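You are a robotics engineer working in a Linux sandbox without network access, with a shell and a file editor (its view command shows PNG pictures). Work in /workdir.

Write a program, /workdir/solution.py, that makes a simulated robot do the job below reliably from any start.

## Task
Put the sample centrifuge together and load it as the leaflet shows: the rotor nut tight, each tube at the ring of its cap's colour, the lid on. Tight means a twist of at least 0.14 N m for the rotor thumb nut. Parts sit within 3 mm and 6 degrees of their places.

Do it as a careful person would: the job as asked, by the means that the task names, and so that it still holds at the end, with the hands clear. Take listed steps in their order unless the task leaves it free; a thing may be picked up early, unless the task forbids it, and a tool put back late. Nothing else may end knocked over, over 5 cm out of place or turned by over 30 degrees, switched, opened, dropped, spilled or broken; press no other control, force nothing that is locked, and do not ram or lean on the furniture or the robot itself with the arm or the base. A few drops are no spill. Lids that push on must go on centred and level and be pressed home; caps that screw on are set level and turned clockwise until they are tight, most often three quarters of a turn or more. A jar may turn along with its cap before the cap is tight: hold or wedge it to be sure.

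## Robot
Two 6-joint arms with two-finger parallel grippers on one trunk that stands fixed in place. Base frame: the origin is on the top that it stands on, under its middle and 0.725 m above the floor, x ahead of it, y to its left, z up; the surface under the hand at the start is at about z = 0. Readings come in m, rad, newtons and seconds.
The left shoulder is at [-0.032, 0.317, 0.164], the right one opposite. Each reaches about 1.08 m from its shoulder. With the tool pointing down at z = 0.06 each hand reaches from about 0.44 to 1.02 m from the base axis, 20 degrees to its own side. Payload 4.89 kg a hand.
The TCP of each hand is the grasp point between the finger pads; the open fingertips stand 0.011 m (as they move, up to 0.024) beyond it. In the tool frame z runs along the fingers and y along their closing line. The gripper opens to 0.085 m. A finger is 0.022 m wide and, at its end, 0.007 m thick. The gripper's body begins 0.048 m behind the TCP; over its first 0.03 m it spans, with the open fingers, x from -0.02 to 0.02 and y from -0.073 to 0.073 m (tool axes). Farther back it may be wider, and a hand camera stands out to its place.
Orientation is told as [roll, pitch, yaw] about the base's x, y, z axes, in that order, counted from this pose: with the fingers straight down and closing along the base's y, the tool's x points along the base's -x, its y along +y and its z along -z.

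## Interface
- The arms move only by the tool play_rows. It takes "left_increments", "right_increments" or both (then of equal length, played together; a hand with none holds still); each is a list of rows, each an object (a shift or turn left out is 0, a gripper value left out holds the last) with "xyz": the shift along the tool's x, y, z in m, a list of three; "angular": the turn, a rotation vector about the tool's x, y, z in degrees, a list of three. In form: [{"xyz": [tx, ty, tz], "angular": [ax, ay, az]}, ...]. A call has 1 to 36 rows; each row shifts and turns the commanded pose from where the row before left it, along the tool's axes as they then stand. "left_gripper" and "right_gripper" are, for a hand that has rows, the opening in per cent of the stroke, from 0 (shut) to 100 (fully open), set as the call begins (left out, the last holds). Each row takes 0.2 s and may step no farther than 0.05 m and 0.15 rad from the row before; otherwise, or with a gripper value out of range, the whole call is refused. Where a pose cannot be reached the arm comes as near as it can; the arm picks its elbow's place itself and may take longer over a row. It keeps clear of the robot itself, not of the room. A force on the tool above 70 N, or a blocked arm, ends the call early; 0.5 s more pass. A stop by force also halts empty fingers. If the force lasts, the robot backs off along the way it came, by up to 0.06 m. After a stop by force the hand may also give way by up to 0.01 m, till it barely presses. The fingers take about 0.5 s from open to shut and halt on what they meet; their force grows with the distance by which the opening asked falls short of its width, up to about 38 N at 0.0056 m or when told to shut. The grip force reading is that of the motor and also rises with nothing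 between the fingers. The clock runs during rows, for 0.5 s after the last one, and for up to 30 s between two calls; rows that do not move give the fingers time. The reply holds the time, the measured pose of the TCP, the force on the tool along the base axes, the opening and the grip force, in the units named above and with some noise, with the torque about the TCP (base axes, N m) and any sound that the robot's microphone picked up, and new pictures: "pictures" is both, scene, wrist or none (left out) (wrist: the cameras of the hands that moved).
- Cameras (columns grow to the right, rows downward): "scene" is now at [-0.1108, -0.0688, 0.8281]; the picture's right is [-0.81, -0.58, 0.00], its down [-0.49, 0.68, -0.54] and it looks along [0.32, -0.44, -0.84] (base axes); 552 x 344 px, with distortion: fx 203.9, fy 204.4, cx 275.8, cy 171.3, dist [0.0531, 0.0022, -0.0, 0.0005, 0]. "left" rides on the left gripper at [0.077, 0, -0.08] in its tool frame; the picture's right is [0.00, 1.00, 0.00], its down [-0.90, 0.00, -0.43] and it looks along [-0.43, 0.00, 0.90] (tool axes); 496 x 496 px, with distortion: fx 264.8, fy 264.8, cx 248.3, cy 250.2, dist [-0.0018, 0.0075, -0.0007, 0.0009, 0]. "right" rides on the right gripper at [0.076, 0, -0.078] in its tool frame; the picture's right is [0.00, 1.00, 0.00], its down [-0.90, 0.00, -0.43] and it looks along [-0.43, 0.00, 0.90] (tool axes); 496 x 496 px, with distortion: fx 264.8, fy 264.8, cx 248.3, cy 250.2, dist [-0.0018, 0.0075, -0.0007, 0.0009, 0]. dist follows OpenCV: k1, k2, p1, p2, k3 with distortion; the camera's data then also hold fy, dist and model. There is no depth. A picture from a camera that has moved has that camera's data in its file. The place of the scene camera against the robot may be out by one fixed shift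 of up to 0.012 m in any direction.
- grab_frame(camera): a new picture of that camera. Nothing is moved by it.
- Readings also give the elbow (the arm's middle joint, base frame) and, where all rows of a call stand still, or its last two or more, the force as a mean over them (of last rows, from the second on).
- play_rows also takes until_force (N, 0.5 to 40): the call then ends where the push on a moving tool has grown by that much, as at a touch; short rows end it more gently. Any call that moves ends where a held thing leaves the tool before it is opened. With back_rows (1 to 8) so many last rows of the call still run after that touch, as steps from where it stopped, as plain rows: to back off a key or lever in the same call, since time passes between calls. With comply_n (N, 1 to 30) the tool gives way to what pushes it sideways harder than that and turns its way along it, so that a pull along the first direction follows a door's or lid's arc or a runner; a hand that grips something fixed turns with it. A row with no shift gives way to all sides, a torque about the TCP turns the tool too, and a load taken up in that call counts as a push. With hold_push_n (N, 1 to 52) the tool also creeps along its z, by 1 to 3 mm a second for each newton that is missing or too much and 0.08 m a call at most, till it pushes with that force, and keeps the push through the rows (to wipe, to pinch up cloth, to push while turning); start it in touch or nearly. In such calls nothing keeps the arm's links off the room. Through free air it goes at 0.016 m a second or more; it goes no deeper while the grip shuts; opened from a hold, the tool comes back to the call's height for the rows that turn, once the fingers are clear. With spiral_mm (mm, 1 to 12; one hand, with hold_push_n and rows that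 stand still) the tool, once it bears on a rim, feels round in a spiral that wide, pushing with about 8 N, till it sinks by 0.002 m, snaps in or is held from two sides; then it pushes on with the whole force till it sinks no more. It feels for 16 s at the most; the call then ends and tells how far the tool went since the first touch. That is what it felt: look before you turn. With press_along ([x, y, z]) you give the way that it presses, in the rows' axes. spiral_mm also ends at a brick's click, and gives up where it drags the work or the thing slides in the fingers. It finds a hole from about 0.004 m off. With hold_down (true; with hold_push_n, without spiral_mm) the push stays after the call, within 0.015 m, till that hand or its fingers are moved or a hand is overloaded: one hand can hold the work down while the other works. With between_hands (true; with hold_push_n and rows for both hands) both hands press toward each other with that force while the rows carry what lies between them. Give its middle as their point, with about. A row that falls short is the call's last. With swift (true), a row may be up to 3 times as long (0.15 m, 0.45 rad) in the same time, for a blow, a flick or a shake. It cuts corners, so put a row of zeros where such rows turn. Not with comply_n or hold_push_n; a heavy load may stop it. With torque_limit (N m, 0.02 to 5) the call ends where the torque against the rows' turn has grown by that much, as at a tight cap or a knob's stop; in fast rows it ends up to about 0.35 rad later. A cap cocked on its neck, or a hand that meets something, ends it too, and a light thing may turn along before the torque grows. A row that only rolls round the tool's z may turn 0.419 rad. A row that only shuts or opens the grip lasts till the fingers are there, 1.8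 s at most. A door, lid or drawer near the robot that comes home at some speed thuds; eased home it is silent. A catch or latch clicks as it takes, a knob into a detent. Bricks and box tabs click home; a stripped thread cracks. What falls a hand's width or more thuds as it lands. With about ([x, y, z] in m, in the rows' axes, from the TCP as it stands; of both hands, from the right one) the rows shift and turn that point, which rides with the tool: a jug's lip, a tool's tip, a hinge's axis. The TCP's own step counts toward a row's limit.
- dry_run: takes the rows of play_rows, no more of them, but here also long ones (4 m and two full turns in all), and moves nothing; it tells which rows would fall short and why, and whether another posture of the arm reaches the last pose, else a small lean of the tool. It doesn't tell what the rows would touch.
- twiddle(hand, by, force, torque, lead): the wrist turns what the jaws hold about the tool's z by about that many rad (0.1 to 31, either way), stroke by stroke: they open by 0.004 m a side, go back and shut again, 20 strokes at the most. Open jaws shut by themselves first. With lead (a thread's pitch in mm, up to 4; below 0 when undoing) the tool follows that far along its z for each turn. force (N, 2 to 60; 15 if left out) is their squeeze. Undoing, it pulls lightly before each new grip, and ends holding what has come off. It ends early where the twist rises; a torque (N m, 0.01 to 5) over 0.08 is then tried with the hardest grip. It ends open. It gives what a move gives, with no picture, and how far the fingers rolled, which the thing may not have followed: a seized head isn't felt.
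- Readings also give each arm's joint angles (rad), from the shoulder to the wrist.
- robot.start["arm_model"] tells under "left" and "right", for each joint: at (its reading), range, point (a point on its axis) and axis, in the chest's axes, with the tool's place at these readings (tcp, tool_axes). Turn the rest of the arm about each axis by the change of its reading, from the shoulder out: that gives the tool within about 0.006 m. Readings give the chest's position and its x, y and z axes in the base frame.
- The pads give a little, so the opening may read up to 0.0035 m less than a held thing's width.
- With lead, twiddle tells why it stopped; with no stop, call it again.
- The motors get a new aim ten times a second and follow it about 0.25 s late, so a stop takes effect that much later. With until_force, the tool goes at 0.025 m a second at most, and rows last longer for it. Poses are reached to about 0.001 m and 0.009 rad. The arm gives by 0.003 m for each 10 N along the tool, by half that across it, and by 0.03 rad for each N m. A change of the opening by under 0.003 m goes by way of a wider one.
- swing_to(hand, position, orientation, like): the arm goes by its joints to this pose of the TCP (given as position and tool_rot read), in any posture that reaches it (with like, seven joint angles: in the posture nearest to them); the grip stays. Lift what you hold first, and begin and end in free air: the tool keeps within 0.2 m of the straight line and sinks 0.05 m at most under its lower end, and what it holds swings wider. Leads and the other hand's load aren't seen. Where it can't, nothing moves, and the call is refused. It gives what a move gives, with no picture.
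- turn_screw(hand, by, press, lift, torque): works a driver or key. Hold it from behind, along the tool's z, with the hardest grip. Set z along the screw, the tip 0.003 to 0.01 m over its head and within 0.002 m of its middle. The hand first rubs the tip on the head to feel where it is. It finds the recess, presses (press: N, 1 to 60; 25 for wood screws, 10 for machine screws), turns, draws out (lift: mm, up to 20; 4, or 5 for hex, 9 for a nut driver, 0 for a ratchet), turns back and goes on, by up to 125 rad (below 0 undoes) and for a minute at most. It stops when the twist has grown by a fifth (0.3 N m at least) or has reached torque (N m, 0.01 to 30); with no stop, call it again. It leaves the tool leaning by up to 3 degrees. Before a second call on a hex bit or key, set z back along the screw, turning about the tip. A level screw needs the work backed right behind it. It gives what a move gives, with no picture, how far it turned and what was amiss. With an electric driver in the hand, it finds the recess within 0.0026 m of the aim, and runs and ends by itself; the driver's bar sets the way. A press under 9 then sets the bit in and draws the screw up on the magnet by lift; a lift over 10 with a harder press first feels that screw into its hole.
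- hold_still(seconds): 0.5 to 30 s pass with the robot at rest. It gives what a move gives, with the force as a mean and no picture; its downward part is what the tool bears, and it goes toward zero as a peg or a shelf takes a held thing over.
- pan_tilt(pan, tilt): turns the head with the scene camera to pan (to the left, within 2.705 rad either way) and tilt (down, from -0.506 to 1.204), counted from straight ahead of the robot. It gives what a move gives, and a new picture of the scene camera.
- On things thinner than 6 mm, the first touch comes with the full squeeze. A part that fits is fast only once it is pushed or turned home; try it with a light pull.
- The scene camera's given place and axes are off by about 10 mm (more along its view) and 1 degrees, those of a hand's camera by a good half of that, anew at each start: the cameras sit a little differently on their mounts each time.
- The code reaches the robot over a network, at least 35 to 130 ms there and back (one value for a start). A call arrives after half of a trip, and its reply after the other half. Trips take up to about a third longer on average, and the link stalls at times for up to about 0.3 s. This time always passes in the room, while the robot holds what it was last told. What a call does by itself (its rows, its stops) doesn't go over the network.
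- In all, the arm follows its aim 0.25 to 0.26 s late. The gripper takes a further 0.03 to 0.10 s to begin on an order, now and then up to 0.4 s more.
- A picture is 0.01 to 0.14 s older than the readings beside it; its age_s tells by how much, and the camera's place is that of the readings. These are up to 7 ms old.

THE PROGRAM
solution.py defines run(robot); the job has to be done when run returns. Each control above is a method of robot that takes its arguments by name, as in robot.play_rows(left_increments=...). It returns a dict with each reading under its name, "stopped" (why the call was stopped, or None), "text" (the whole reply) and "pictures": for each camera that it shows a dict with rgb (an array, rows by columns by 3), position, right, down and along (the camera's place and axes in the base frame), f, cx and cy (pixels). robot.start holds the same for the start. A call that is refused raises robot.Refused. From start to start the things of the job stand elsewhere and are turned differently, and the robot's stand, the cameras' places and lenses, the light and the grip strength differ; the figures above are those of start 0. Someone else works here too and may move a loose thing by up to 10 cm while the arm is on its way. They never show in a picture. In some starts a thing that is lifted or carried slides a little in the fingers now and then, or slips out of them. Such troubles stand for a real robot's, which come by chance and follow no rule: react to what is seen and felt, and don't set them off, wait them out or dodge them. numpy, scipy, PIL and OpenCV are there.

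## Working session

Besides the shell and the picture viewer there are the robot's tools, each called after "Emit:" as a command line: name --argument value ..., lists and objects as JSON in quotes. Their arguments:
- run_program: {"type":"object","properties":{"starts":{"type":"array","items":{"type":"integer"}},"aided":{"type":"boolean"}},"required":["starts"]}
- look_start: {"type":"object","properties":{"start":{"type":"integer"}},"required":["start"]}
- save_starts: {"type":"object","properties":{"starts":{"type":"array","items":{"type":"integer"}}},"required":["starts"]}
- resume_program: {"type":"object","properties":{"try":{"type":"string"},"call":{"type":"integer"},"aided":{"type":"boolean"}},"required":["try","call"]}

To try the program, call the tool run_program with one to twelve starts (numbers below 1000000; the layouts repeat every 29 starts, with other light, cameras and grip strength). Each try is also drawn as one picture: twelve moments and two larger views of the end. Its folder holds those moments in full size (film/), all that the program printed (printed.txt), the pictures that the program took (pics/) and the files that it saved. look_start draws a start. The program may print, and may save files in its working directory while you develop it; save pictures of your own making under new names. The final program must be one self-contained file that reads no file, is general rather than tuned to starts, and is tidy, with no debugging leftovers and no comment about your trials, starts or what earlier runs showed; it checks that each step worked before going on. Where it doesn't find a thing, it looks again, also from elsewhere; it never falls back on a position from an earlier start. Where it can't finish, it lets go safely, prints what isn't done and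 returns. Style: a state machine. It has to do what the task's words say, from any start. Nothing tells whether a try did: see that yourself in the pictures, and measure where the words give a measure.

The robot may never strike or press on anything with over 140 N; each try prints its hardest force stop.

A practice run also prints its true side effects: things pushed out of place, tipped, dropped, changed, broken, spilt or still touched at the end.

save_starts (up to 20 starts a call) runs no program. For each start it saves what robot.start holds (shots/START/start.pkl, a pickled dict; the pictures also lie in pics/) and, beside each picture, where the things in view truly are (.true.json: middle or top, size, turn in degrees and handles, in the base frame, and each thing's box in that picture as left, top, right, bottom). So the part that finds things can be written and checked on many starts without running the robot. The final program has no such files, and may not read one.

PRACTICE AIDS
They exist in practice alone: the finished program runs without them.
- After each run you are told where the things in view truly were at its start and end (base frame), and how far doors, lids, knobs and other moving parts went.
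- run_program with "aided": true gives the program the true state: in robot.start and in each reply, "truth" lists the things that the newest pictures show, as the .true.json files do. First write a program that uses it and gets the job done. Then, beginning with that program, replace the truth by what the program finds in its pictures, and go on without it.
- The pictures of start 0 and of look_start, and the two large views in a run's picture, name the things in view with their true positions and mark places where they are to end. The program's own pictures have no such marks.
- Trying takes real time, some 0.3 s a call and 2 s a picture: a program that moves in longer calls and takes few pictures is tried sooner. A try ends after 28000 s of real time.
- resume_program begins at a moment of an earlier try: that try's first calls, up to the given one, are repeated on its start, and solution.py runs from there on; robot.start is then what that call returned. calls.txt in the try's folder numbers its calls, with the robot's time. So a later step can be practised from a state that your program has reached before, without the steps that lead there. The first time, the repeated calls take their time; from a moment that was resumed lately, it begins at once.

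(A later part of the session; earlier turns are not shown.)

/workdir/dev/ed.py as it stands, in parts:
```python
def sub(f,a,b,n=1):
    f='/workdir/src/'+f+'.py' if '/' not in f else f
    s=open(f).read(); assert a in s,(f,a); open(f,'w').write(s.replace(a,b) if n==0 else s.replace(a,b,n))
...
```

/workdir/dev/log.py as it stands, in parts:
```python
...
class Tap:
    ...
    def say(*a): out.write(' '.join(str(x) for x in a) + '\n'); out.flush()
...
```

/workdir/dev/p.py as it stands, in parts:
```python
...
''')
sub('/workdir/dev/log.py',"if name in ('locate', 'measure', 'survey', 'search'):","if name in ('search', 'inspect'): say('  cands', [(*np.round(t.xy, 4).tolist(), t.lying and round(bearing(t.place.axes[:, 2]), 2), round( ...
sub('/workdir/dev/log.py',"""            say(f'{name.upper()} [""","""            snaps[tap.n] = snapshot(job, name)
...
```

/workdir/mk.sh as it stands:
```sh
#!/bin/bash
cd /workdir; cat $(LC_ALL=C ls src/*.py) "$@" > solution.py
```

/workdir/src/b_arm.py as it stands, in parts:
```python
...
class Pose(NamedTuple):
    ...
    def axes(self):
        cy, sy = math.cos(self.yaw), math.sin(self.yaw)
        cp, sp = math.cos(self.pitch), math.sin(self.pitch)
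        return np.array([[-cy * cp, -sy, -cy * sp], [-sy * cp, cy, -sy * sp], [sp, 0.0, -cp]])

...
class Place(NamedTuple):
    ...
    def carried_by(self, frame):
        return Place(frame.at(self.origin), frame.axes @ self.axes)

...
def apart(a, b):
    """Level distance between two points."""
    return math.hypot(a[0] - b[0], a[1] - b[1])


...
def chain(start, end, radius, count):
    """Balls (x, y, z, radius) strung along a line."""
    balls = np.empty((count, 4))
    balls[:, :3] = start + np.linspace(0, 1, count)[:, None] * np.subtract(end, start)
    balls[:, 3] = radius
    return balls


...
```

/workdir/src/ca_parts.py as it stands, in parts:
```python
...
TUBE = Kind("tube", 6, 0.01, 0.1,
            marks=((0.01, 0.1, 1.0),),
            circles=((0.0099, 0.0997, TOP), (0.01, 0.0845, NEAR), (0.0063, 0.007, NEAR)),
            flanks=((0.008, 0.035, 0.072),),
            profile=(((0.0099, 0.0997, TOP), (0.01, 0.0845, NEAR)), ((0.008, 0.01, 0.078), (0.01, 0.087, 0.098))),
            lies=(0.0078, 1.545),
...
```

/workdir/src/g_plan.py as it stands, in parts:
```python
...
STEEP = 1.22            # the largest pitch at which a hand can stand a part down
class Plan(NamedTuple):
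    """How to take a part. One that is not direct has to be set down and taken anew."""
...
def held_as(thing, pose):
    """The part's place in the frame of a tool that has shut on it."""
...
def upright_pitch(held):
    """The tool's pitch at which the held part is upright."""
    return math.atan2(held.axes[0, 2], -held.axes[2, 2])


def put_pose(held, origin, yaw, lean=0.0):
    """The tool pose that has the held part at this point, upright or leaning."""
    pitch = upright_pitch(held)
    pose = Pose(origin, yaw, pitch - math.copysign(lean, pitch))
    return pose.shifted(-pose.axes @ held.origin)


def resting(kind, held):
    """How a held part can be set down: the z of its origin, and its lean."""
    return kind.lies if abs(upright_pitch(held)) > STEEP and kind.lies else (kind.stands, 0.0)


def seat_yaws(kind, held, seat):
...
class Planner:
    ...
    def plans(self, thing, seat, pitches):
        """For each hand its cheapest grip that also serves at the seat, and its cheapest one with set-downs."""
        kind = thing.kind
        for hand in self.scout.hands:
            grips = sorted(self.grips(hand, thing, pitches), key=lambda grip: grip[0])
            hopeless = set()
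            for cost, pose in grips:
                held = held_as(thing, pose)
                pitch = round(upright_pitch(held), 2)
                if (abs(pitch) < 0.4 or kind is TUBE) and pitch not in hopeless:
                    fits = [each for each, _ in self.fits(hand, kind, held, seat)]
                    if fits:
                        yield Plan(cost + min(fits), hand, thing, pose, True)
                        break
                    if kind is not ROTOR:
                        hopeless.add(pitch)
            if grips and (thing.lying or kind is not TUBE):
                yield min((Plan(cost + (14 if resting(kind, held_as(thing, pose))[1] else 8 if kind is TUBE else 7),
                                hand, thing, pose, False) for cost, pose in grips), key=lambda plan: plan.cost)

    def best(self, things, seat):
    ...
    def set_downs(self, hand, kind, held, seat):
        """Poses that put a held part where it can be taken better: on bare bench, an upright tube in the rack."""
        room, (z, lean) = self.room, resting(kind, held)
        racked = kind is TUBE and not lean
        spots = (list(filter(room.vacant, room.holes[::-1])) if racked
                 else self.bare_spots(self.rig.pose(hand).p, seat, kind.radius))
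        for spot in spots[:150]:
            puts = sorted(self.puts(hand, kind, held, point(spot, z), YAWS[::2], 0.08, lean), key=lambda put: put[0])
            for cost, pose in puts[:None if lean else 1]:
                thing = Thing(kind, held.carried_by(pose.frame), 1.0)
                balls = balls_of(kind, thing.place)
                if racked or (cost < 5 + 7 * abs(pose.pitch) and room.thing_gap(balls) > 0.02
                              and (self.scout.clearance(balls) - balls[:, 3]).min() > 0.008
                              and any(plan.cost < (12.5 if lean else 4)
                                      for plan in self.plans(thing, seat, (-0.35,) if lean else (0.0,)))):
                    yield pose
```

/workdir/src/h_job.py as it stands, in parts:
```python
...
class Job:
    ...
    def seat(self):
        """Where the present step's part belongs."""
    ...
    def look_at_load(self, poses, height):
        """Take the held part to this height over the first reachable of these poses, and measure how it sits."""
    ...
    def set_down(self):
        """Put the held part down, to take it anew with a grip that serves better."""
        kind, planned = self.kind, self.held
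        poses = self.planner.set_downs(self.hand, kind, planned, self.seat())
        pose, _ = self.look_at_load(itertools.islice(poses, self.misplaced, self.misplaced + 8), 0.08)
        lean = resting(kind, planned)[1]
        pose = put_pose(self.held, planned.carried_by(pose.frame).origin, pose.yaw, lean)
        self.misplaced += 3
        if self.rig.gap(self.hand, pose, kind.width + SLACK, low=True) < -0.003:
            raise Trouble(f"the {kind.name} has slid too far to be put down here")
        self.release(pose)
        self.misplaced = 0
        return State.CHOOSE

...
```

```bash
cd /workdir; cat src/cc_find.py src/cb_fit.py
```

```text
# ---------------------------------------------------------------- finding the parts

@dataclass(eq=False)
class Thing:
    """A part on the bench."""
    kind: Kind
    place: Place
    score: float
    colour: str = ""

    @property
    def xy(self):
        return self.place.at(self.kind.height / 2 * UP)[:2]

    @property
    def lying(self):
        return self.place.axes[2, 2] < 0.5

    @property
    def sure(self):
        return self.score > (0.4 if self.kind.radius > 0.05 else 0.85)

    def cylinders(self):
        """Upright cylinders (x, y, radius, top) that hold it."""
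        kind, z = self.kind, self.place.origin[2]
        if kind is BASE:
            corners = self.place.at(circle(0.1, 0.05, 4))
            return [(*self.xy, kind.radius, kind.height), (*self.xy, 0.06, 0.163),
                    *((x, y, 0.036, top) for x, y, top in corners)]
        if kind in (ROTOR, LID):
            return [(*self.xy, kind.radius, z + kind.floor), (*self.xy, kind.width / 2, z + kind.height)]
        if self.lying:
            axis = self.place.at(np.outer(np.linspace(0.005, kind.height - 0.005, 6), UP))
            return [(x, y, kind.radius, 2 * kind.radius) for x, y, _ in axis]
        return [(*self.xy, kind.radius, z + kind.height)]


def chroma(rgb):
    """Hue angle and saturation."""
    red, green, blue = np.moveaxis(rgb, -1, 0)
    return np.arctan2(0.866 * (green - blue), red - (green + blue) / 2), 1 - rgb.min(-1) / (rgb.max(-1) + 0.02)


def tinted(rgb, colour, least=0.3):
    hue, saturation = chroma(rgb)
    middle, spread = HUES[colour]
    return (np.abs(wrap(hue - middle)) < spread) & (saturation > least)


def band(view, middle, inner, outer, count=24):
    """Colours on a level annulus, by radius and angle."""
    return view.colours(middle + np.linspace(inner, outer, 3)[:, None, None] * circle(1.0, 0.0, count))[0]


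def edge_field(view, xs, ys, z):
    """The doubled direction of the edges in a level plane, of length near 1 where they are clear."""
    pixels = view.project(grid(xs, ys, z)).astype(np.float32)
    tones = cv2.remap(view.tones, pixels, None, cv2.INTER_LINEAR)
    return doubled_edges(tones, 0.144 * (xs[1] - xs[0])) * view.free(pixels)


def roundness(field, radius, spread):
    """At each cell, how well the edges follow a circle round it. Lengths are in cells."""
    reach = math.ceil(radius + 2 * spread)
    x, y = np.mgrid[-reach:reach + 1, -reach:reach + 1]
    ring = np.exp(-0.5 * ((np.hypot(x, y) - radius) / spread) ** 2)
    angle = 2 * np.arctan2(x, y)
    return sum(cv2.filter2D(part, -1, (ring * wave(angle) / ring.sum()).astype(np.float32),
                            borderType=cv2.BORDER_CONSTANT) for part, wave in zip(field, (np.cos, np.sin)))


def brightness(colours):
    return float(np.median(colours.mean(-1))) + 0.01


def rotor_pattern(view, origin):
    """The yaw of the slot, which lies across the red rings, and how well the rings' colours fit it."""
    yaws = np.radians(np.arange(0, 180, 3))
    rims = ring_middles()[:, None] + circle(0.015, 0.0, 12)
    points = np.array([Place.upright(origin, origin[2], yaw).at(rims) for yaw in yaws])
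    colours = view.colours(points.reshape(len(yaws), -1, 3))[0].reshape(len(yaws), 3, -1, 3)
    red, yellow, blue = (tinted(colours, colour).mean(2) for colour in COLOURS)
    shares = (red[:, 0] + np.maximum(yellow[:, 1] + blue[:, 2], blue[:, 1] + yellow[:, 2])) / 3
    weights = np.maximum(shares - 0.7 * shares.max(), 0)
    return float(np.angle(weights @ np.exp(2j * yaws)) / 2), float(shares.max())


def cap_colour(colours):
    """How clearly these colours are those of a tube's cap, from 0 to 1, and of which."""
    share, colour = max((tinted(colours, colour, 0.25).mean(), colour) for colour in COLOURS)
    return ramp(share, 0.5, 0.9), colour


def unpainted(*parts):
    """1 if these colours may be those of bare steel, which mirrors grey and the walls' blue."""
    return ramp(max(tinted(part, colour).mean() for part in parts for colour in ("red", "yellow", "green")), 0.5, 0.2)


def likeness(view, kind, place):
    """How well the colours fit this kind of part, from 0 to 1, and a tube's colour."""
    origin, top = place.origin, place.at(kind.height * UP)
    if place.axes[2, 2] < 0.5:
        colours = view.colours(place.at(grid([0.0], np.linspace(-0.005, 0.005, 5), 0.0)
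                                        + np.linspace(-0.004, 0.004, 5)[:, None, None] * UP + kind.hold * UP))[0]
        return cap_colour(colours) if kind is TUBE else (unpainted(colours), "")
    if kind is ROTOR:
        return ramp(rotor_pattern(view, origin)[1], 0.15, 0.4), ""
    if kind is TUBE:
        return cap_colour(band(view, top, 0.001, 0.007))
    if kind in (WASHER, NUT):
        hole, face = band(view, top, 0.0, 0.002), band(view, top, 0.0075, 0.013)
        level = brightness(face)
        pierced = np.linalg.norm(hole.mean((0, 1)) - face.mean((0, 1))) / level
        uneven = np.linalg.norm(face[0].mean(0) - face[-1].mean(0)) / level
        glare = 0.7 * ramp(level / brightness(band(view, top, 0.021, 0.026)), 1.1, 1.3) * (kind is WASHER)
        paint = ramp(tinted(face, "green" if kind is NUT else "yellow", 0.2).mean(), 0.5, 0.9)
        return max(paint, glare) * ramp(pierced - uneven, 0.0, 0.2), ""
    if kind is BUCKET:
        inside, rim, beside = (band(view, top, *radii) for radii in ((0.002, 0.0075), (0.011, 0.013), (0.017, 0.021)))
        hollow = ramp(max(brightness(rim), brightness(beside)) / brightness(inside), 0.95, 1.3)
        in_rack = ramp(brightness(beside), 1.15, 1.4) * ramp(brightness(rim) / brightness(beside), 1.1, 1.0)
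        grey_inside, grey_rim = (ramp(np.median(chroma(part)[1]), 0.45, 0.25) for part in (inside, rim))
        plain = unpainted(inside, rim) * max(grey_inside, 0.8 * grey_rim, 0.6)
        return hollow * plain * (1 - 0.5 * in_rack) * ramp(brightness(beside), 0.15, 0.4), ""
    dark, wide = band(view, top, 0.007, 0.011), band(view, origin + 0.06 * UP, 0.035, 0.055)
    warmth = float(np.median((wide[..., 0] - wide[..., 2]) / (wide.mean(-1) + 0.01)))
    tone = ramp(warmth, -0.03, 0.03) if kind is BASE else ramp(warmth, 0.06, 0.0)
    return tone * ramp(brightness(wide) / brightness(dark), 1.1, 1.5), ""


def window(middle, reach, step):
    """x and y of a square grid round a point, as far as it lies over the bench."""
    span = np.arange(-reach, reach + step, step)
    xs = middle[0] + span
    return xs[(xs > BENCH[0]) & (xs < BENCH[1])], middle[1] + span


def peaks(scores, spacing, least):
    """The cells where the scores peak, best first."""
    cells = np.argwhere((scores == maximum_filter(scores, int(spacing) | 1)) & (scores > least))
    return cells[np.argsort(-scores[tuple(cells.T)])]


def find(view, kind, middle=None, reach=0.42, z=None):
    """Upright parts of one kind that a picture seems to show, within reach of the middle, best first."""
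    z = kind.stands if z is None else z
    middle = view.ground((248, 220), z) if middle is None else middle
    step = 0.0025 if kind.radius > 0.05 else 0.0014 if reach > 0.2 else 0.001
    xs, ys = window(middle, reach + kind.radius + 0.004, step)
    if len(xs) < 3:
        return []
    fields = {height: edge_field(view, xs, ys, z + height) for height in {mark[1] for mark in kind.marks}}
    scores = sum(share * roundness(fields[height], radius / step, 0.8) for radius, height, share in kind.marks)
    things = []
    for i, j in peaks(scores, kind.radius / step, 0.22)[:80]:
        place = Place.upright((xs[i], ys[j]), z)
        if apart(place.origin, middle) <= reach and np.linalg.norm(place.origin - view.eye) < 0.62:
            like, colour = likeness(view, kind, place)
            if like * scores[i, j] > 0.2:
                yaw = rotor_pattern(view, place.origin)[0] if kind is ROTOR else 0.0
                things.append(Thing(kind, Place.upright(place.origin, z, yaw), like * float(scores[i, j]), colour))
    return sorted(things, key=lambda thing: -thing.score)


def likeness_of_profile(field, kind, yaw, step):
    """At each cell, how well the edges follow the profile of a part that lies there."""
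    place, reach = lying_place(kind, (0, 0), yaw), math.ceil(0.5 * kind.height / step) + 8
    points, tangents = outline(kind, (UP - place.origin) @ place.axes)
    cells = np.rint(place.at(points * (1, 1.08, 1))[:, :2] / step).astype(int) + reach
    along = (tangents @ place.axes.T)[:, :2]
    angle = 2 * np.arctan2(-along[:, 1], along[:, 0])
    total = 0.0
    for part, wave in zip(field, (np.cos, np.sin)):
        kernel = np.zeros((2 * reach + 1, 2 * reach + 1), np.float32)
        np.add.at(kernel, tuple(cells.T), wave(angle) / len(cells))
        total += cv2.filter2D(part, -1, cv2.GaussianBlur(kernel, (0, 0), 0.8), borderType=cv2.BORDER_CONSTANT)
    return total


def find_lying(view, kind, middle=None, reach=0.33):
    """Parts of one kind that a picture seems to show fallen over, within reach of the middle, best first."""
    middle, step = view.eye if middle is None else middle, 0.0014
    xs, ys = window(middle, reach + kind.height / 2, step)
    if not kind.lies or len(xs) < 3:
        return []
    field = edge_field(view, xs, ys, kind.radius)
    yaws = np.radians(np.arange(0, 360, 7.5))
    scores = np.array([likeness_of_profile(field, kind, yaw, step) for yaw in yaws])
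    guesses = []
    for i, j in peaks(scores.max(axis=0), 9, 0.2)[:300 if kind is TUBE else 100]:
        for yaw in yaws[scores[:, i, j].argmax()] + np.array([0, math.pi]):
            place = lying_place(kind, (xs[i], ys[j]), yaw)
            like, colour = likeness(view, kind, place)
            if like > 0.5 and apart((xs[i], ys[j]), middle) <= reach:
                guess = Thing(kind, place, like, colour)
                guesses.append((support(view, kind, place, nudges(guess, 7)).max(), guess))
    things = []
    for _, guess in sorted(guesses, key=lambda each: -each[0])[:8]:
        seen = remeasured(view, guess)
        if seen.match > 0.45 and seen.shown > 0.7:
            things.append(Thing(kind, seen.place, guess.score * (2 * seen.match - 0.6), guess.colour))
    return sorted(things, key=lambda thing: -thing.score)


def nudges(thing, count):
    """Small changes of a thing's place that leave it on the bench."""
    steps = np.linspace(-0.005, 0.005, count)
    spans = (0, steps, steps, 25 * steps, 0, 0) if thing.lying else (steps, steps, 0, 0, 0, 0)
    return np.stack(np.meshgrid(*spans), axis=-1).reshape(-1, 6)


def remeasured(view, thing):
    """The best fit of a thing within a few millimetres of its supposed place."""
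    kind = thing.kind
    slack = (0, 0.002, 0.002, 0.06, 0, 0) if thing.lying else (0.002, 0.002, 0, 0, 0, 0.05 * (kind is ROTOR))
    seen = best_fit(view, kind, thing.place, nudges(thing, 11), slack)
    like, colour = likeness(view, kind, seen.place) if kind is TUBE else (1.0, "")
    return seen._replace(place=at_rest(kind, seen.place), match=seen.match * (like > 0 and colour == thing.colour))


def fuse(sightings, kind):
    """Weigh what several pictures show of one kind: each that has the place in view counts for or against."""
    seeds = sorted((thing for _, things in sightings for thing in things), key=lambda thing: -thing.score)
    near = 0.025 if kind.radius > 0.05 else 0.005

    def same(one, other):
        return apart(one.place.origin, other.place.origin) < near and one.lying == other.lying

    fused = []
    for seed in seeds[:150]:
        if any(same(seed, thing) for thing in fused):
            continue
        top, votes, spots = seed.place.at(kind.marks[0][1] * UP), [], []
        for view, things in sightings:
            alike = [thing for thing in things if same(thing, seed) and thing.colour == seed.colour]
            trust = ramp(np.linalg.norm(top - view.eye), 0.7, 0.35)
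            if alike:
                votes.append((trust * (alike[0].score - 0.25), (top - view.eye)[:2] / (top - view.eye)[2]))
                spots.append((alike[0].place.origin, trust * alike[0].score + 1e-6))
            elif view.shows(top + circle(kind.radius, 0.0, 8)):
                votes.append((-0.3 * trust, None))
        score, slants = 0.0, []
        for vote, slant in sorted(votes, key=lambda item: -item[0]):
            repeated = slant is not None and any(np.linalg.norm(slant - other) < 0.3 for other in slants)
            score += 0.2 * vote if repeated else vote
            slants += [] if slant is None else [slant]
        origin = np.average([spot for spot, _ in spots], axis=0, weights=[weight for _, weight in spots])
        fused.append(Thing(kind, seed.place._replace(origin=origin), score, seed.colour))
    kept = []
    for thing in sorted(fused, key=lambda thing: -thing.score):
        if thing.score > 0 and all(apart(thing.xy, other.xy) > 1.8 * kind.radius for other in kept):
            kept.append(thing)
    return kept


def mount_from(views, rotor):
    """The camera's mount that makes its pictures of the rotor agree, or None if they do not."""
    seen = []
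    for view in views:
        things = [thing for lift in (-0.014, -0.005, 0.005, 0.014)
                  for thing in find(view, ROTOR, rotor.origin, 0.13, rotor.origin[2] + lift)]
        if things:
            guess = max(things, key=lambda thing: thing.score).place
            alone = fit([view], ROTOR, guess, (0.005, 0.005, 0.01, 0.02, 0.02, 0.05), reaches=(6, 4, 2.5, 1.5))
            if alone.match > 0.6:
                seen.append((view, alone.place))
    if len(seen) < 4:
        return None
    first = seen[0][1]
    start, rings = Place.upright(first.origin, rotor.origin[2], first.yaw), ring_middles()
    pixels = [view.project(place.at(rings if abs(wrap(place.yaw - first.yaw)) < 1.57 else rings * (-1, -1, 1)))
              for view, place in seen]
    mount_slack = np.array([0.006, 0.006, 0.01, 0.012, 0.012, 0.012])

    def misses(values):
        points = start.changed(np.array([*values[6:9], 0, 0, values[9]])).at(rings)
        off = [view.project(points, view.given.changed(values[:6])) - known for (view, _), known in zip(seen, pixels)]
        return np.concatenate([np.ravel(off) / 0.3, values[:6] / mount_slack, [values[8] / 0.001]])

    values = least_squares(misses, np.zeros(10), x_scale=0.01).x
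    trial = [View(view.picture, view.given, values[:6], view.tool, view.opening) for view, _ in seen]
    joint = fit(trial, ROTOR, start.changed(np.array([*values[6:9], 0, 0, values[9]])),
                (0.002, 0.002, 0.001, 0, 0, 0.02), mount_slack)
    return joint.mount if joint.match > 0.7 else None


def in_hand(view, kind, held):
    """How a held part sits: as it was taken, unless a slid place fits the picture much better."""
    frame = Place(*view.tool)
    was = held.carried_by(frame)
    if kind is ROTOR:
        tight, loose = (0.002, 0.002, 0.002, 0.03, 0.03, 0.05), (0.003, 0.003, 0.003, 0.08, 0.08, 0.08)
    else:
        tight, loose = (0.0005, 0.0007, 0.0005, 0.005, 0.015, 0), (0.0015, 0.0007, 0.0015, 0.01, 0.05, 0)
    best = fit([view], kind, was, tight, reaches=(3, 2, 1.5))
    if best.match < 0.8:
        closing = frame.axes[:, 1] @ was.axes
        outs, ups, tilts = np.mgrid[-0.009:0.0091:0.001, -0.012:0.0161:0.001, -0.4:0.41:0.04].reshape(3, -1, 1)
        changes = np.hstack([outs * np.cross(closing, UP) + ups * UP, tilts * closing])
        slid = best_fit(view, kind, was, changes, loose)
        if slid.match > max(best.match + 0.15, 0.5):
            best = slid
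    return best._replace(place=best.place.within(frame))


def is_home(views, kind, seat, colour):
    """Whether the pictures show a part on this seat, and a tube with a cap of this colour."""
    seen = fit(views, kind, seat, (0.0015, 0.0015, 0, 0, 0, 0), above=ROTOR_TOP * (kind is not LID))
    if kind in (WASHER, NUT, TUBE):
        like, tint = max(likeness(view, kind, seen.place) for view in views)
        if like < 0.3 or tint != colour:
            return False
    return seen.match > 0.45 and apart(seen.place.origin, seat.origin) < 0.0025


# ---------------------------------------------------------------- measuring by edges

PAD_EDGES = np.array([[(0.0107, 0.0450, 0.0081), (0.0107, 0.0485, 0.0081)],
                      [(0.0080, 0.0425, 0.0105), (-0.005, 0.0425, 0.0105)],
                      [(-0.0107, 0.04265, 0.003), (-0.0107, 0.04265, -0.022)]])     # of an open finger, tool frame


class Fit(NamedTuple):
    place: Place
    mount: np.ndarray
    match: float        # share of the outline in view that lies on edges of the pictures
    shown: float        # share of the outline that is in view


def nearest_edges(view, camera, points, tangents, reach):
    """For points of an outline: the edge pixel across each, the normal there, and whether that edge is clear."""
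    pixels = view.project(points, camera)
    along = view.project(points + 1e-4 * tangents, camera) - pixels
    normals = along[:, ::-1] * (-1, 1) / (np.linalg.norm(along, axis=1, keepdims=True) + 1e-9)
    steps = np.arange(-reach - 1.5, reach + 1.6, 0.25)
    across = (pixels[:, None] + steps[:, None] * normals[:, None]).astype(np.float32)
    colours = cv2.remap(view.tones, across[..., 0], across[..., 1], cv2.INTER_LINEAR)
    slopes, steps = np.linalg.norm(colours[:, 8:] - colours[:, :-8], axis=2), steps[4:-4]
    before, here, after = slopes[:, :-4], slopes[:, 2:-2], slopes[:, 4:]
    crests = np.where((here >= before) & (here >= after), here * (1 - 0.6 * (steps[2:-2] / reach) ** 2), 0)
    best = (np.arange(len(points)), crests.argmax(axis=1))
    bend = np.minimum(before[best] - 2 * here[best] + after[best], -1e-9)
    offsets = steps[2:-2][best[1]] + np.clip(0.25 * (before[best] - after[best]) / bend, -0.25, 0.25)
    return pixels + offsets[:, None] * normals, normals, crests[best] > 0.03


def support(view, kind, place, changes):
    """For each of many changes of a place, how well the picture's edges run along the part's outline."""
    points, tangents = outline(kind, (view.eye - place.origin) @ place.axes)
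    turns, pivot = Rotation.from_rotvec(changes[:, 3:]).inv().as_matrix(), kind.hold * UP
    pixels, ahead = (view.project(place.at((local - pivot) @ turns + pivot + changes[:, None, :3])).astype(np.float32)
                     for local in (points, points + 1e-3 * tangents))
    angle = 2 * np.arctan2(*np.moveaxis(ahead - pixels, -1, 0))
    real, imaginary = (cv2.remap(part, pixels, None, cv2.INTER_LINEAR) for part in view.edges)
    return (real * np.cos(angle) - imaginary * np.sin(angle)).mean(axis=1)


def best_fit(view, kind, place, changes, slack):
    """The best of the fits that start from the most promising of these changes of a place."""
    fits, scores = [], support(view, kind, place, changes)
    scale = np.where(np.greater(slack, 0), slack, 1.0)
    for _ in range(5):
        change = changes[scores.argmax()]
        scores[np.abs((changes - change) / scale).max(axis=1) < 1.2] = -1
        fits.append(fit([view], kind, place.changed(change, kind.hold), slack, reaches=(3, 2, 1.5)))
    return max(fits, key=lambda each: each.match)


def pad_outline(view):
    """Points and tangents of the edges of the wide open fingers."""
    starts, ends = view.tool.at(np.vstack([PAD_EDGES, PAD_EDGES * (1, -1, 1)]).swapaxes(0, 1))
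    tangents = (ends - starts) / np.linalg.norm(ends - starts, axis=1, keepdims=True)
    return np.vstack(np.linspace(starts, ends, 10)), np.tile(tangents, (10, 1))


def fit(views, kind, place, slack, mount_slack=None, reaches=(4, 2.5, 1.5), above=-1.0):
    """Fit a part's outline, as far as it is above the given z, to pictures.

    slack tells how far the place may be off, in shifts along and turns about the part's axes.
    With mount_slack, the mount of the camera that took all the pictures is fitted too, also by the open fingers.
    """
    slack = np.concatenate([slack, np.zeros(6) if mount_slack is None else mount_slack])
    free = np.flatnonzero(slack)

    def model(values):
        change = np.zeros(12)
        change[free] = values * slack[free]
        return place.changed(change[:6], kind.hold), [view.mount + change[6:] for view in views]

    def misses(values, matches):
        guess, mounts = model(values)
        return np.concatenate([
            ((views[index].project(guess.at(points) if on_part else points, views[index].given.changed(mounts[index]))
              - pixels) * normals).sum(1) for index, on_part, points, pixels, normals in matches])

    values = np.zeros(len(free))
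    for reach in reaches:
        guess, mounts = model(values)
        matches, shown = [], []
        for index, view in enumerate(views):
            camera = view.given.changed(mounts[index])
            points, tangents = outline(kind, (camera.origin - guess.origin) @ guess.axes)
            high = guess.at(points)[:, 2] > above
            pixels, normals, found = nearest_edges(view, camera, guess.at(points), tangents @ guess.axes.T, reach)
            seen = view.free(view.project(guess.at(points), camera))
            found &= seen & high
            matches.append((index, True, points[found], pixels[found], normals[found]))
            shown.extend(seen[high])
            if mount_slack is not None:
                points, tangents = pad_outline(view)
                pixels, normals, found = nearest_edges(view, camera, points, tangents, reach)
                matches.append((index, False, points[found], pixels[found], normals[found]))
        for _ in range(4 if len(free) else 0):
            miss = misses(values, matches)
            slopes = np.column_stack([misses(values + step, matches) - miss for step in 1e-3 * np.eye(len(free))]) / 1e-3
            weights = 1 / ((reach / 4) ** 2 + miss ** 2)
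            values = values - np.linalg.solve(slopes.T * weights @ slopes + np.eye(len(free)),
                                              slopes.T * weights @ miss + values)
    guess, mounts = model(values)
    on_edge = np.abs(misses(values, [match for match in matches if match[1]])) < 0.7
    return Fit(guess, mounts[0], on_edge.sum() / max(sum(shown), 1), float(np.mean(shown)))
```

```bash
cd /workdir; cat src/c_view.py; cat dev/log.py dev/drop.py dev/snap.py; ls runs
```

```text
# ---------------------------------------------------------------- pictures

def camera_of(picture):
    """The place that a picture gives for its camera."""
    u, _, vt = np.linalg.svd(np.column_stack([picture[k] for k in ("right", "down", "along")]))
    return Place(np.array(picture["position"], float), u @ vt)


def doubled_edges(tones, faint):
    """Twice the direction across the edges of a picture, as two parts of a vector that is near 1 at clear edges."""
    along_columns, along_rows = (cv2.Sobel(tones, cv2.CV_32F, *order, scale=1 / 8) for order in ((1, 0), (0, 1)))
    real, imaginary = (along_columns ** 2 - along_rows ** 2).sum(2), (2 * along_columns * along_rows).sum(2)
    return np.array([real, imaginary]) / (np.hypot(real, imaginary) + faint)


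class View:
    """A picture and its camera. mount is the camera's shift and turn from its given place."""

    def __init__(self, picture, given, mount=(0.0,) * 6, tool=None, opening=STROKE, hand=None, screens=NO_BALLS):
        self.picture, self.given, self.tool = picture, given, tool
        self.opening, self.hand, self.screens = opening, hand, screens
        self.rgb = self.balanced(np.asarray(picture["rgb"], np.float32))
        self.tones = cv2.GaussianBlur(np.sqrt(self.rgb + 0.05), (0, 0), 0.7)
        self.remount(np.array(mount))

    @staticmethod
    def balanced(rgb):
        """The picture without its colour cast, the plain grey of the bench being about 1."""
        pixels = rgb[::4, ::4].reshape(-1, 3)
        high, low = pixels.max(1), pixels.min(1)
        grey = pixels[(high > 50) & (high < 250) & (low > 0.68 * high)]
        if len(grey) < 100:
            return rgb / 128
        level = grey.mean(1, keepdims=True)
        return (rgb / (np.median(grey / level, axis=0) * np.median(level))).astype(np.float32)

    def remount(self, mount):
        self.mount = mount
        self.eye, self.axes = self.given.changed(mount)
        self.open_to_view = self.without_gripper()

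    def edges(self):
        return [cv2.GaussianBlur(part * self.open_to_view, (0, 0), 1.2) for part in doubled_edges(self.tones, 2e-4)]

    def without_gripper(self):
        """Mask of the pixels that the hand's own fingers leave free."""
        mask = np.ones(self.rgb.shape[:2], np.uint8)
        mask[:4] = 0
        if self.tool is not None:
            origin, axes = self.tool
            half = self.opening / 2
            tip = TIP - 0.0125 * max(0.0, (self.opening - 0.03) / 0.055) ** 2
            pad = [(0.0115, half - 0.0005, tip + 0.001), (0.0115, half + 0.009, tip + 0.001),
                   (0.0115, half - 0.0005, tip - 0.04), (0.014, half + 0.024, tip - 0.04)]
            knuckle = [(0.02, half - 0.002, tip - 0.042), (0.02, half + 0.028, tip - 0.042),
                       (0.02, 0.0, -0.06), (0.02, 0.08, -0.06)]
            palm = [(0.02, 0.0, -0.046), (0.02, 0.03, -0.046), (0.03, 0.0, -0.09), (0.03, 0.05, -0.09)]
            for part, side in itertools.product((pad, knuckle, palm), (1, -1)):
                corners = np.vstack([np.multiply(part, (x, side, 1)) for x in (1, -1)])
                pixels = self.project(corners @ axes.T + origin).astype(np.int32)
                cv2.fillConvexPoly(mask, cv2.convexHull(pixels), 0)
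        return cv2.erode(mask, np.ones((5, 5), np.uint8), borderValue=0)

    def project(self, points, camera=None):
        """Pixels (column, row) of points of the base frame."""
        eye, axes = camera or (self.eye, self.axes)
        local = (points - eye) @ axes
        depth = np.maximum(local[..., 2], 0.2 * np.hypot(local[..., 0], local[..., 1]) + 1e-6)
        x, y = local[..., 0] / depth, local[..., 1] / depth
        picture = self.picture
        k1, k2, p1, p2, k3 = picture.get("dist", np.zeros(5))
        r2 = np.minimum(x * x + y * y, 4.0)
        gain = 1 + r2 * (k1 + r2 * (k2 + r2 * k3))
        column = picture["f"] * (x * gain + 2 * p1 * x * y + p2 * (r2 + 2 * x * x))
        row = picture.get("fy", picture["f"]) * (y * gain + p1 * (r2 + 2 * y * y) + 2 * p2 * x * y)
        return np.stack([column + picture["cx"], row + picture["cy"]], axis=-1)

    def ground(self, pixel, z):
        """The point at height z that a pixel shows, neglecting the slight distortion."""
        picture = self.picture
        ray = self.axes @ [(pixel[0] - picture["cx"]) / picture["f"],
                           (pixel[1] - picture["cy"]) / picture["f"], 1.0]
        return self.eye + ray * (z - self.eye[2]) / min(ray[2], -1e-3)

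    def free(self, pixels):
        """Whether these pixels lie in the picture and clear of the fingers."""
        rows, columns = self.open_to_view.shape
        column = np.clip(np.rint(pixels[..., 0]), 0, columns - 1).astype(int)
        row = np.clip(np.rint(pixels[..., 1]), 0, rows - 1).astype(int)
        return self.open_to_view[row, column] > 0

    def shows(self, points):
        """Whether all of these points are in view, with no part of the robot before them."""
        return self.free(self.project(points)).all() and not hidden(self.eye, points, self.screens).any()

    def roughness(self, points):
        """The strength of the picture's edges at a two-dimensional array of points."""
        pixels = self.project(points).astype(np.float32)
        left, right, above, below = (cv2.remap(self.tones, pixels + np.float32(step), None, cv2.INTER_LINEAR)
                                     for step in ((-1.5, 0), (1.5, 0), (0, -1.5), (0, 1.5)))
        return np.sqrt(((right - left) ** 2 + (below - above) ** 2).sum(-1))

    def colours(self, points):
        """Colours at a two-dimensional array of points, and whether each is in view."""
        pixels = self.project(points).astype(np.float32)
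        return cv2.remap(self.rgb, pixels[..., 0], pixels[..., 1], cv2.INTER_LINEAR), self.free(pixels)


def grid(xs, ys, z):
    x, y = np.meshgrid(xs, ys, indexing="ij")
    return np.stack([x, y, np.full_like(x, z)], axis=-1)


def side_wall(views):
    """y of the wall at the bench's right end: where long runs of the wall's blue begin."""
    ys = np.arange(-0.3, -1.5, -0.004)
    points = grid(np.arange(-0.04, 0.58, 0.008), ys, 0.0)
    starts = []
    for view in views:
        rgb, seen = view.colours(points)
        blue = seen & (rgb[..., 0] < 0.4 * rgb[..., 2]) & (rgb[..., 2] > 0.12)
        long_run = np.lib.stride_tricks.sliding_window_view(blue, 14, axis=1).all(axis=2)
        found = ys[long_run.argmax(axis=1)[long_run.any(axis=1)]]
        if len(found) >= 8:
            starts.append(np.sort(found)[-6])
    return max(starts, default=None)



import pickle, time, traceback
np.set_printoptions(precision=4, suppress=True, linewidth=200)
class Tap:
    def __init__(s, robot, out):
        s._r, s._out, s.n, s.start, s.Refused, s.t = robot, out, 0, robot.start, robot.Refused, 0
    def __getattr__(s, name):
        def call(**kw):
            rep = getattr(s._r, name)(**kw); s.n += 1; s.t = rep.get('time', s.t); s.last = rep
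            if name == 'dry_run':
                s.n -= 0
                if 'short' in rep['text']: s._out.write(f"    #{s.n} dry {rep['text'][:250]}\n")
                return rep
            h = kw.get('hand') or ('left' if 'left_increments' in kw else 'right')
            odd = [l for l in rep['text'].split('\n') if not l.startswith(('left_', 'right_', 'chest', 'head', 'time', 'truth', 'left joints', 'right joints')) and 'picture' not in l[:40] and l.strip()]
            if any(w in ' '.join(odd) for w in ('leant', 'struck', 'thud', 'heard', 'sound', 'left the', 'blocked', 'above 70')): print(f'#{s.n}', ' | '.join(odd)[:140])
            opts = {k: v for k, v in kw.items() if not k.endswith('increments') and k not in ('pictures', 'press_along')}
            s._out.write(f"    #{s.n} {h[0]} {len(kw.get(h + '_increments', []))} {opts or ''} p{np.array(rep[h + '_position'])} r{np.round(rep[h + '_tool_rot'], 3)} w{rep[h + '_width']} F{rep[h + '_force']} e{np.round(1000 * (rep[h + '_position'] - s.rig.aim[h][0]), 1)} {' | '.join(odd)[:330]}\n")
            return rep
        return call
def snapshot(job, name):
    room, rig = job.room, job.rig
    T = lambda t: t and (t.kind.name, tuple(t.place), t.score, t.colour)
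    return dict(state=name, room=dict(wall=room.wall, back=room.back, clutter=room.clutter, nooks=list(room.nooks), holes=list(room.holes)), base=T(room.base), things=[T(t) for t in room.things],
                mounts=dict(rig.mounts), lenses={h: tuple(x) for h, x in rig.lenses.items()}, hands=list(job.scout.hands), steps=[(s.kind.name, s.ring) for s in job.steps],
                rotor=job.rotor and tuple(job.rotor), colours=job.ring_colours, hand=job.hand, held=job.held and tuple(job.held), lost_at=job.lost_at, tight=job.tight,
                plan=job.plan and (job.plan.hand, T(job.plan.thing), tuple(job.plan.pose), job.plan.direct), goal=job.goal and tuple(job.goal))
def restored(robot, S):
    K = {k.name: k for k in KINDS}; T = lambda t: t and Thing(K[t[0]], Place(*t[1]), t[2], t[3])
    robot.start['arm_model'] = S['arm_model']; robot.start['pictures'] = {h: dict(position=[0, 0, 0], right=[1, 0, 0], down=[0, 1, 0], along=[0, 0, 1]) for h in HANDS}
    job = Job(robot); room, rig = job.room, job.rig
    vars(room).update(S['room']); room.base = T(S['base']); room.things = [T(t) for t in S['things']]
    rig.mounts = S['mounts']; rig.lenses = {h: Place(*x) for h, x in S['lenses'].items()}; rig.stops = None; job.scout.hands = S['hands']
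    job.steps = [Step(K[n], r) for n, r in S['steps']]; job.rotor = S['rotor'] and Place(*S['rotor']); job.ring_colours = S['colours']; job.hand = S['hand']; job.lost_at = S['lost_at']; job.tight = S['tight']
    job.scout.bare = S['bare'].astype(np.float32) * 0.001; job.goal = S['goal'] and Pose(*S['goal'])
    if S['plan']:
        t = T(S['plan'][1]); t = next((x for x in room.things if apart(x.xy, t.xy) < 1e-6), t); job.plan = Plan(0, S['plan'][0], t, Pose(*S['plan'][2]), S['plan'][3])
    if S['held']: job.take_up(Place(*S['held']))
    first = getattr(job, 'locate'); job.locate = lambda: State[S['state'].upper()]
    return job
SNAP = None
def hook(job, say): pass
def run(robot):
    snaps = {}
    out = open('log.txt', 'w'); tap = Tap(robot, out); job = restored(tap, SNAP) if SNAP else Job(tap); tap.rig = job.rig; views = []; now = {}
    def say(*a): out.write(' '.join(str(x) for x in a) + '\n'); out.flush()
    orig = job.rig.view_of
    def view_of(hand, reply):
        v = orig(hand, reply)
        views.append(dict(n=tap.n, hand=hand, tool=tuple(v.tool), given=tuple(v.given), opening=v.opening, mount=v.mount, state=now.get('state'), step=now.get('step'),
                          held=None if job.held is None else tuple(job.held), rotor=None if job.rotor is None else tuple(job.rotor), truth=reply.get('truth'),
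                          thing=job.plan and tuple(job.plan.thing.place), picture={k: x for k, x in v.picture.items() if k != 'rgb'}, screens=v.screens))
        return v
    job.rig.view_of = view_of
    hook(job, say)
    def wrapped(name):
        f = getattr(job, name)
        def g():
            now['state'], now['step'] = name, str(job.steps[0]) if job.steps else ''
            snaps[tap.n] = snapshot(job, name)
            say(f'{name.upper()} [{now["step"]}] #{tap.n} t={tap.t:.0f} cpu={time.process_time():.0f}')
            try: r = f()
            except Exception as e:
                say('  TROUBLE', e); raise
            if name in ('search', 'inspect'): say('  cands', [(*np.round(t.xy, 4).tolist(), t.lying and round(bearing(t.place.axes[:, 2]), 2), round(t.score, 2)) for t in job.candidates()])
            if name in ('locate', 'measure', 'survey'):
                say('  wall', job.room.wall, 'base', job.room.base.place.origin, job.room.base.place.yaw, [(t.kind.name, t.colour, *np.round(t.xy, 3).tolist(), round(t.score, 2)) for t in job.room.things])
            if name == 'calibrate': say('  mounts', job.rig.mounts)
            if name == 'choose' and r is State.APPROACH: p = job.plan; say('  plan', round(p.cost, 2), p.hand, p.thing.xy, p.thing.colour, round(p.pose.yaw, 2), p.pose.pitch, p.direct)
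            return r
        return g
    for st in State:
        if st is not State.END: setattr(job, st.name.lower(), wrapped(st.name.lower()))
    G = globals(); fit0, in_hand0 = G['fit'], G['in_hand']
    def fit1(vs, kind, place, *a, **k):
        r = fit0(vs, kind, place, *a, **k)
        if now.get('state') in ('approach', 'carry', 'check', 'tighten') and not now.get('quiet'):
            if kind is not ROTOR or r.match < 0.7 or now.get('step') == 'rotor': say('  fit', kind.name, r.place.origin, 'd', np.round(1000 * (r.place.origin - place.origin), 1), 'yaw %.3f' % r.place.yaw, 'match %.2f shown %.2f' % (r.match, r.shown))
        return r
    def in_hand1(view, kind, held):
        now['quiet'] = True; r = in_hand0(view, kind, held); now['quiet'] = False
        d = np.round(1000 * (r.place.at(kind.hold * UP) - held.at(kind.hold * UP)), 1); turn = np.round(Rotation.from_matrix(r.place.axes @ held.axes.T).as_rotvec(), 3)
        say('  in_hand', kind.name, 'd', d, 'turn', turn, 'match %.2f' % r.match)
        if np.abs(d).max() > 2.5 or np.abs(turn).max() > 0.05: print(f'#{tap.n} slid', kind.name, d, turn[1], '%.2f' % r.match)
        return r
    G['fit'], G['in_hand'] = fit1, in_hand1
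    try: job.run()
    except Exception: print(traceback.format_exc()[-900:])
    finally:
        G['fit'], G['in_hand'] = fit0, in_hand0
        say('END', tap.n, tap.t); print('calls', tap.n, 'time', tap.t, 'pics', len(views), 'cpu', round(time.process_time()))
        pickle.dump(views, open('views.pkl', 'wb')); job.scout.clearance(np.zeros((1, 2))); pickle.dump((snaps, np.minimum(job.scout.bare * 1000, 255).astype(np.uint8), robot.start['arm_model']), open('snaps.pkl', 'wb')); out.close()

def hook(job, say):
    # practice only: shortened job in which the first bucket and the first tube are let fall
    job.steps = [s for s in job.steps if s.kind is ROTOR or s.kind in (BUCKET, TUBE) and s.ring < 2]
    done = set(); grip0 = job.grip; rng = np.random.default_rng(int(1e4 * abs(job.rig.pose('left').p).sum()))
    def grip():
        r = grip0(); rig, h = job.rig, job.hand
        if job.kind in (BUCKET, TUBE) and job.steps[0] not in done:
            done.add(job.steps[0]); here = rig.pose(h)
            spots = job.planner.bare_spots(here.p, job.seat(), 0.03)
            for s in spots[rng.integers(0, 20)::7]:
                p = Pose(point(s, job.kind.height + 0.05), here.yaw + rng.uniform(-1, 1), rng.choice([-0.35, 0.35]))
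                if rig.gap(h, p, 0.05) > 0.015:
                    try: rig.travel(h, p)
                    except NoWay: continue
                    rig.play(h, [], 0.06, rest=8); say('  DROPPED at', p); print('dropped', job.kind.name, np.round(s, 3))
                    raise Trouble('practice drop')
        return r
    job.grip = grip
# usage: snap.py RUN CALL  -> dev/snap_.py
import sys,pickle,zlib,base64
snaps,bare,am=pickle.load(open(f'/workdir/runs/{sys.argv[1]}/snaps.pkl','rb'))
S=dict(snaps[int(sys.argv[2])],bare=bare,arm_model=am); print(S['state'],S['steps'][:1])
if len(sys.argv)>3: S['state']=sys.argv[3]
open('/workdir/dev/snap_.py','w').write("\nimport zlib, base64\nSNAP = pickle.loads(zlib.decompress(base64.b64decode(%r)))\n"%base64.b64encode(zlib.compress(pickle.dumps(S))).decode())
002_start1
004_start2
005_start2
006_start2
007_start2
008_start0
008_start17
009_start1
009_start11
009_start13
009_start19
009_start20
009_start21
009_start22
009_start23
009_start3
009_start4
009_start5
009_start9
010_start1
011_start1
012_start23
012_start4
012_start9
013_start2
014_start2
015_start2
016_start2
017_start2
018_start2
019_start3
020_start2
020_start9
021_start2
021_start22
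021_start23
021_start3
022_start32
022_start35
022_start36
022_start37
022_start39
022_start51
023_start37
023_start39
024_start37
```

```bash
cd /workdir/dev; cat ed.py; cat > e40.py <<'EOF'
from ed import *
sub('g_plan.py', '''    """How a held part can be set down: the z of its origin, and its lean."""
    return kind.lies if abs(upright_pitch(held)) > STEEP and kind.lies else (kind.stands, 0.0)
''', '''    """How a held part can be set down: the z of its origin, and its lean."""
    low, high = (-0.5, 0.5) if kind is TUBE else (-0.85, STEEP)
    return kind.lies if kind.lies and not low < upright_pitch(held) < high else (kind.stands, 0.0)
''')
sub('g_plan.py', '''                yield min((Plan(cost + (14 if resting(kind, held_as(thing, pose))[1] else 8 if kind is TUBE else 7),
                                hand, thing, pose, False) for cost, pose in grips), key=lambda plan: plan.cost)
''', '''                yield min((Plan(cost + (16 if resting(kind, held_as(thing, pose))[1] else 7), hand, thing, pose, False)
                           for cost, pose in grips), key=lambda plan: plan.cost)
''')
sub('g_plan.py', '''any(plan.cost < (12.5 if lean else 4)
                                      for plan in self.plans(thing, seat, (-0.35,) if lean else (0.0,)))):''',
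'''any(plan.cost < (14 if lean else 4)
                                      for plan in self.plans(thing, seat, (-0.44, 0.85) if lean else (0.0,)))):''')
sub('h_job.py', '''        """Put the held part down, to take it anew with a grip that serves better."""
        kind, planned = self.kind, self.held
        poses = self.planner.set_downs(self.hand, kind, planned, self.seat())
        pose, _ = self.look_at_load(itertools.islice(poses, self.misplaced, self.misplaced + 8), 0.08)
        lean = resting(kind, planned)[1]
        pose = put_pose(self.held, planned.carried_by(pose.frame).origin, pose.yaw, lean)
        self.misplaced += 3
''', '''        """Put the held part down, at worst where it was, to take it anew with a grip that serves better."""
        kind, planned, thing = self.kind, self.held, self.plan.thing
        poses = self.planner.set_downs(self.hand, kind, planned, self.seat())
        back = put_pose(planned, thing.place.origin, self.plan.pose.yaw, thing.lying and kind.lies[1])
        pose, _ = self.look_at_load(
            itertools.chain(itertools.islice(poses, self.misplaced, self.misplaced + 8), [back]), 0.08)
        if pose is back:
            self.planner.failures.append((self.hand, self.plan.pose))
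        place = planned.carried_by(pose.frame)
        pose = put_pose(self.held, place.origin, pose.yaw, place.axes[2, 2] < 0.5 and kind.lies[1])
        self.misplaced += 3
''')
sub('ca_parts.py', '((0.008, 0.01, 0.078), (0.01, 0.087, 0.098))', '((0.008, 0.018, 0.078), (0.01, 0.087, 0.098))')
EOF
python3 e40.py
python3 - <<'EOF'
import re
s=open('/workdir/dev/log.py').read()
old=s[s.index("    G = globals(); fit0"):s.index("    def in_hand1")]
new='''    G = globals(); fit0, in_hand0, is_home0 = G['fit'], G['in_hand'], G['is_home']
    last = {}
    def fit1(vs, kind, place, *a, **k):
        r = last['r'] = fit0(vs, kind, place, *a, **k); return r
    def is_home1(vs, kind, seat, colour):
        ok = is_home0(vs, kind, seat, colour); r = last['r']
        say('  home', ok, kind.name, 'd', np.round(1000 * (r.place.origin - seat.origin), 1), 'z %.3f match %.2f shown %.2f' % (seat.origin[2], r.match, r.shown)); return ok
    G['is_home'] = is_home1
    spot0 = job.scout.spot
    def spot1(view, thing):
        p = spot0(view, thing)
        say('  spot', None if p is None else (np.round(p.origin, 4).tolist(), np.round(1000 * (p.origin - thing.place.origin), 1).tolist(), round(fit0([view], thing.kind, p, np.zeros(6), reaches=(1.5,)).match, 2)))
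        if p is not None and apart(p.origin, thing.place.origin) > 0.008: print(f'#{tap.n} moved', thing.kind.name, np.round(1000 * (p.origin - thing.place.origin)))
        return p
    job.scout.spot = spot1
'''
s=s.replace(old,new).replace("G['fit'], G['in_hand'] = fit0, in_hand0\n        say","G['fit'], G['in_hand'], G['is_home'] = fit0, in_hand0, is_home0\n        say")
open('/workdir/dev/log.py','w').write(s)
s=open('/workdir/dev/drop.py').read().replace('job.kind.height + 0.05','job.kind.height + 0.08'); open('/workdir/dev/drop.py','w').write(s)
EOF
cd /workdir; ./mk.sh dev/log.py; python3 -c "import solution"; cat dev/t9.py | head -40
```

```text
def sub(f,a,b,n=1):
    f='/workdir/src/'+f+'.py' if '/' not in f else f
    s=open(f).read(); assert a in s,(f,a); open(f,'w').write(s.replace(a,b) if n==0 else s.replace(a,b,n))
def between(f,a,b,new):
    f='/workdir/src/'+f+'.py' if '/' not in f else f
    s=open(f).read(); i=s.index(a); j=len(s) if b is None else s.index(b,i); open(f,'w').write(s[:i]+new+s[j:])
from load import *
import time
M=pickle.load(open('mounts.pkl','rb'))
NAME={'base':'centrifuge base','rotor':'rotor','washer':'clamp washer','nut':'rotor thumb nut','bucket':'steel bucket','tube':'capped tube','lid':'dome lid'}
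t0=time.time(); nv=0
for s,views,T,wall in surveys():
    if s in (13,19,20): continue
    for h,v in views: v.remount(M[s,h])
    out=[]
    for k in KINDS:
        tr=[c for (n,c),t in T.items() if n==NAME[k.name] or k is TUBE and 'capped' in n]
        F=fuse([(v,find(v,k)) for h,v in views[:8]],k)
        out.append(k.name[:2]+' '+' '.join('%.1f%s'%(f.score,'' if tr and min(apart(f.xy,c) for c in tr)<0.006 else '!') for f in F[:k.count+2]))
    print(s,' | '.join(out)); nv+=8
print((time.time()-t0)/nv)Traceback (most recent call last):
  File "/workdir/dev/e40.py", line 2, in <module>
    sub('g_plan.py', '''    """How a held part can be set down: the z of its origin, and its lean."""
    ~~~^^^^^^^^^^^^^^^^^^^^^^^^^^^^^^^^^^^^^^^^^^^^^^^^^^^^^^^^^^^^^^^^^^^^^^^^^^^^^^^^^^^^^^^^^^^^^^
        return kind.lies if abs(upright_pitch(held)) > STEEP and kind.lies else (kind.stands, 0.0)
        ^^^^^^^^^^^^^^^^^^^^^^^^^^^^^^^^^^^^^^^^^^^^^^^^^^^^^^^^^^^^^^^^^^^^^^^^^^^^^^^^^^^^^^^^^^
    ...<2 lines>...
        return kind.lies if kind.lies and not low < upright_pitch(held) < high else (kind.stands, 0.0)
        ^^^^^^^^^^^^^^^^^^^^^^^^^^^^^^^^^^^^^^^^^^^^^^^^^^^^^^^^^^^^^^^^^^^^^^^^^^^^^^^^^^^^^^^^^^^^^^
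    ''')
    ^^^^
  File "/workdir/dev/ed.py", line 3, in sub
    s=open(f).read(); assert a in s,(f,a); open(f,'w').write(s.replace(a,b) if n==0 else s.replace(a,b,n))
      ~~~~^^^
FileNotFoundError: [Errno 2] No such file or directory: '/workdir/src/g_plan.py.py'
```

```bash
cd /workdir/dev; sed -i "s/\.py', '''/', '''/; s/'ca_parts.py'/'ca_parts'/" e40.py; python3 e40.py; cd /workdir; ./mk.sh dev/log.py; python3 -c "import solution"; cd dev; timeout 500 python3 t9.py
```

```text
0 ba 1.2 | ro 1.7 | wa 1.5 | nu 1.6 | bu 2.4 2.0 1.9 1.2 0.8 0.6 0.5! 0.4! | tu 1.8 1.7 1.6 1.3 1.3 1.2 0.7! 0.7! | li 0.5 0.0!
1 ba 1.0 | ro 1.2 | wa 0.9 | nu 1.7 | bu 1.6 1.4 1.2 1.2 1.1 1.0 0.3! 0.2! | tu 2.6 2.4 2.4 2.4 2.3 2.2 0.6! 0.6! | li 1.0 0.1! 0.0!
3 ba 0.6 | ro 1.2 | wa 1.5 | nu 1.6 | bu 1.2 1.2 1.1 1.0 1.0 0.6 0.3! 0.3! | tu 1.8 1.7 1.4 1.4 1.4 1.3 0.4! 0.4! | li 0.9 0.0! 0.0!
4 ba 1.3 | ro 1.5 | wa 2.9 | nu 2.7 | bu 1.2 1.2 1.2 1.0 0.7 0.6 0.3! 0.3! | tu 2.0 1.8 1.8 1.7 1.7 1.7 0.3! 0.3! | li 1.1 0.0! 0.0!
5 ba 1.2 | ro 0.6 | wa 2.3 | nu 1.8 | bu 1.7 1.5 1.1 1.1 0.8 0.6 0.3! 0.2! | tu 2.2 1.6 1.4 1.4 1.4 1.3 0.4! 0.4! | li 1.0 0.0!
9 ba 1.1 | ro 1.2 | wa 1.1 0.2! | nu 2.0 | bu 1.8 1.6 1.4 1.2 1.0 0.6 0.4! 0.4! | tu 1.9 1.9 1.8 1.7 1.3 1.2 0.7! 0.5! | li 0.8 0.0! 0.0!
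11 ba 0.9 | ro 1.5 | wa 1.5 0.2! 0.0! | nu 2.1 | bu 1.4 1.3 1.1 0.9 0.6 0.3! 0.3! 0.2! | tu 1.5 1.4 1.4 1.4 1.3 1.1 0.4! 0.4! | li 0.5 0.0! 0.0!
17 ba 0.9! | ro 0.6 | wa 2.2 | nu 2.0 | bu 1.9 1.7 1.4 1.1 0.9 0.6 0.3! 0.2! | tu 1.9 1.4 1.4 1.3 1.2 1.1 0.4! 0.4! | li 0.8 0.0! 0.0!
21 ba 1.3 | ro 1.6 | wa 1.6 | nu 1.6 | bu 1.8 1.6 1.6 1.3 1.3 1.2 0.3! 0.1! | tu 2.5 2.4 2.3 1.8 1.4 1.2 0.7! 0.7! | li 0.6
22 ba 0.6 0.2! | ro 1.9 | wa 0.7 0.0! | nu 1.7 | bu 1.7 1.5 1.4 1.3 1.1 1.0 0.3! 0.2! | tu 2.0 1.9 1.9 1.9 1.9 1.2 0.5! 0.4! | li 0.7 0.1! 0.0!
23 ba 0.9 | ro 1.6 | wa 1.5 | nu 1.1 | bu 1.3 1.3 1.2 1.0 0.8 0.6 0.4! 0.3! | tu 2.0 1.9 1.9 1.8 1.8 1.8 0.7! 0.4! | li 0.6 0.1! 0.0!
1.9597776396708055
```

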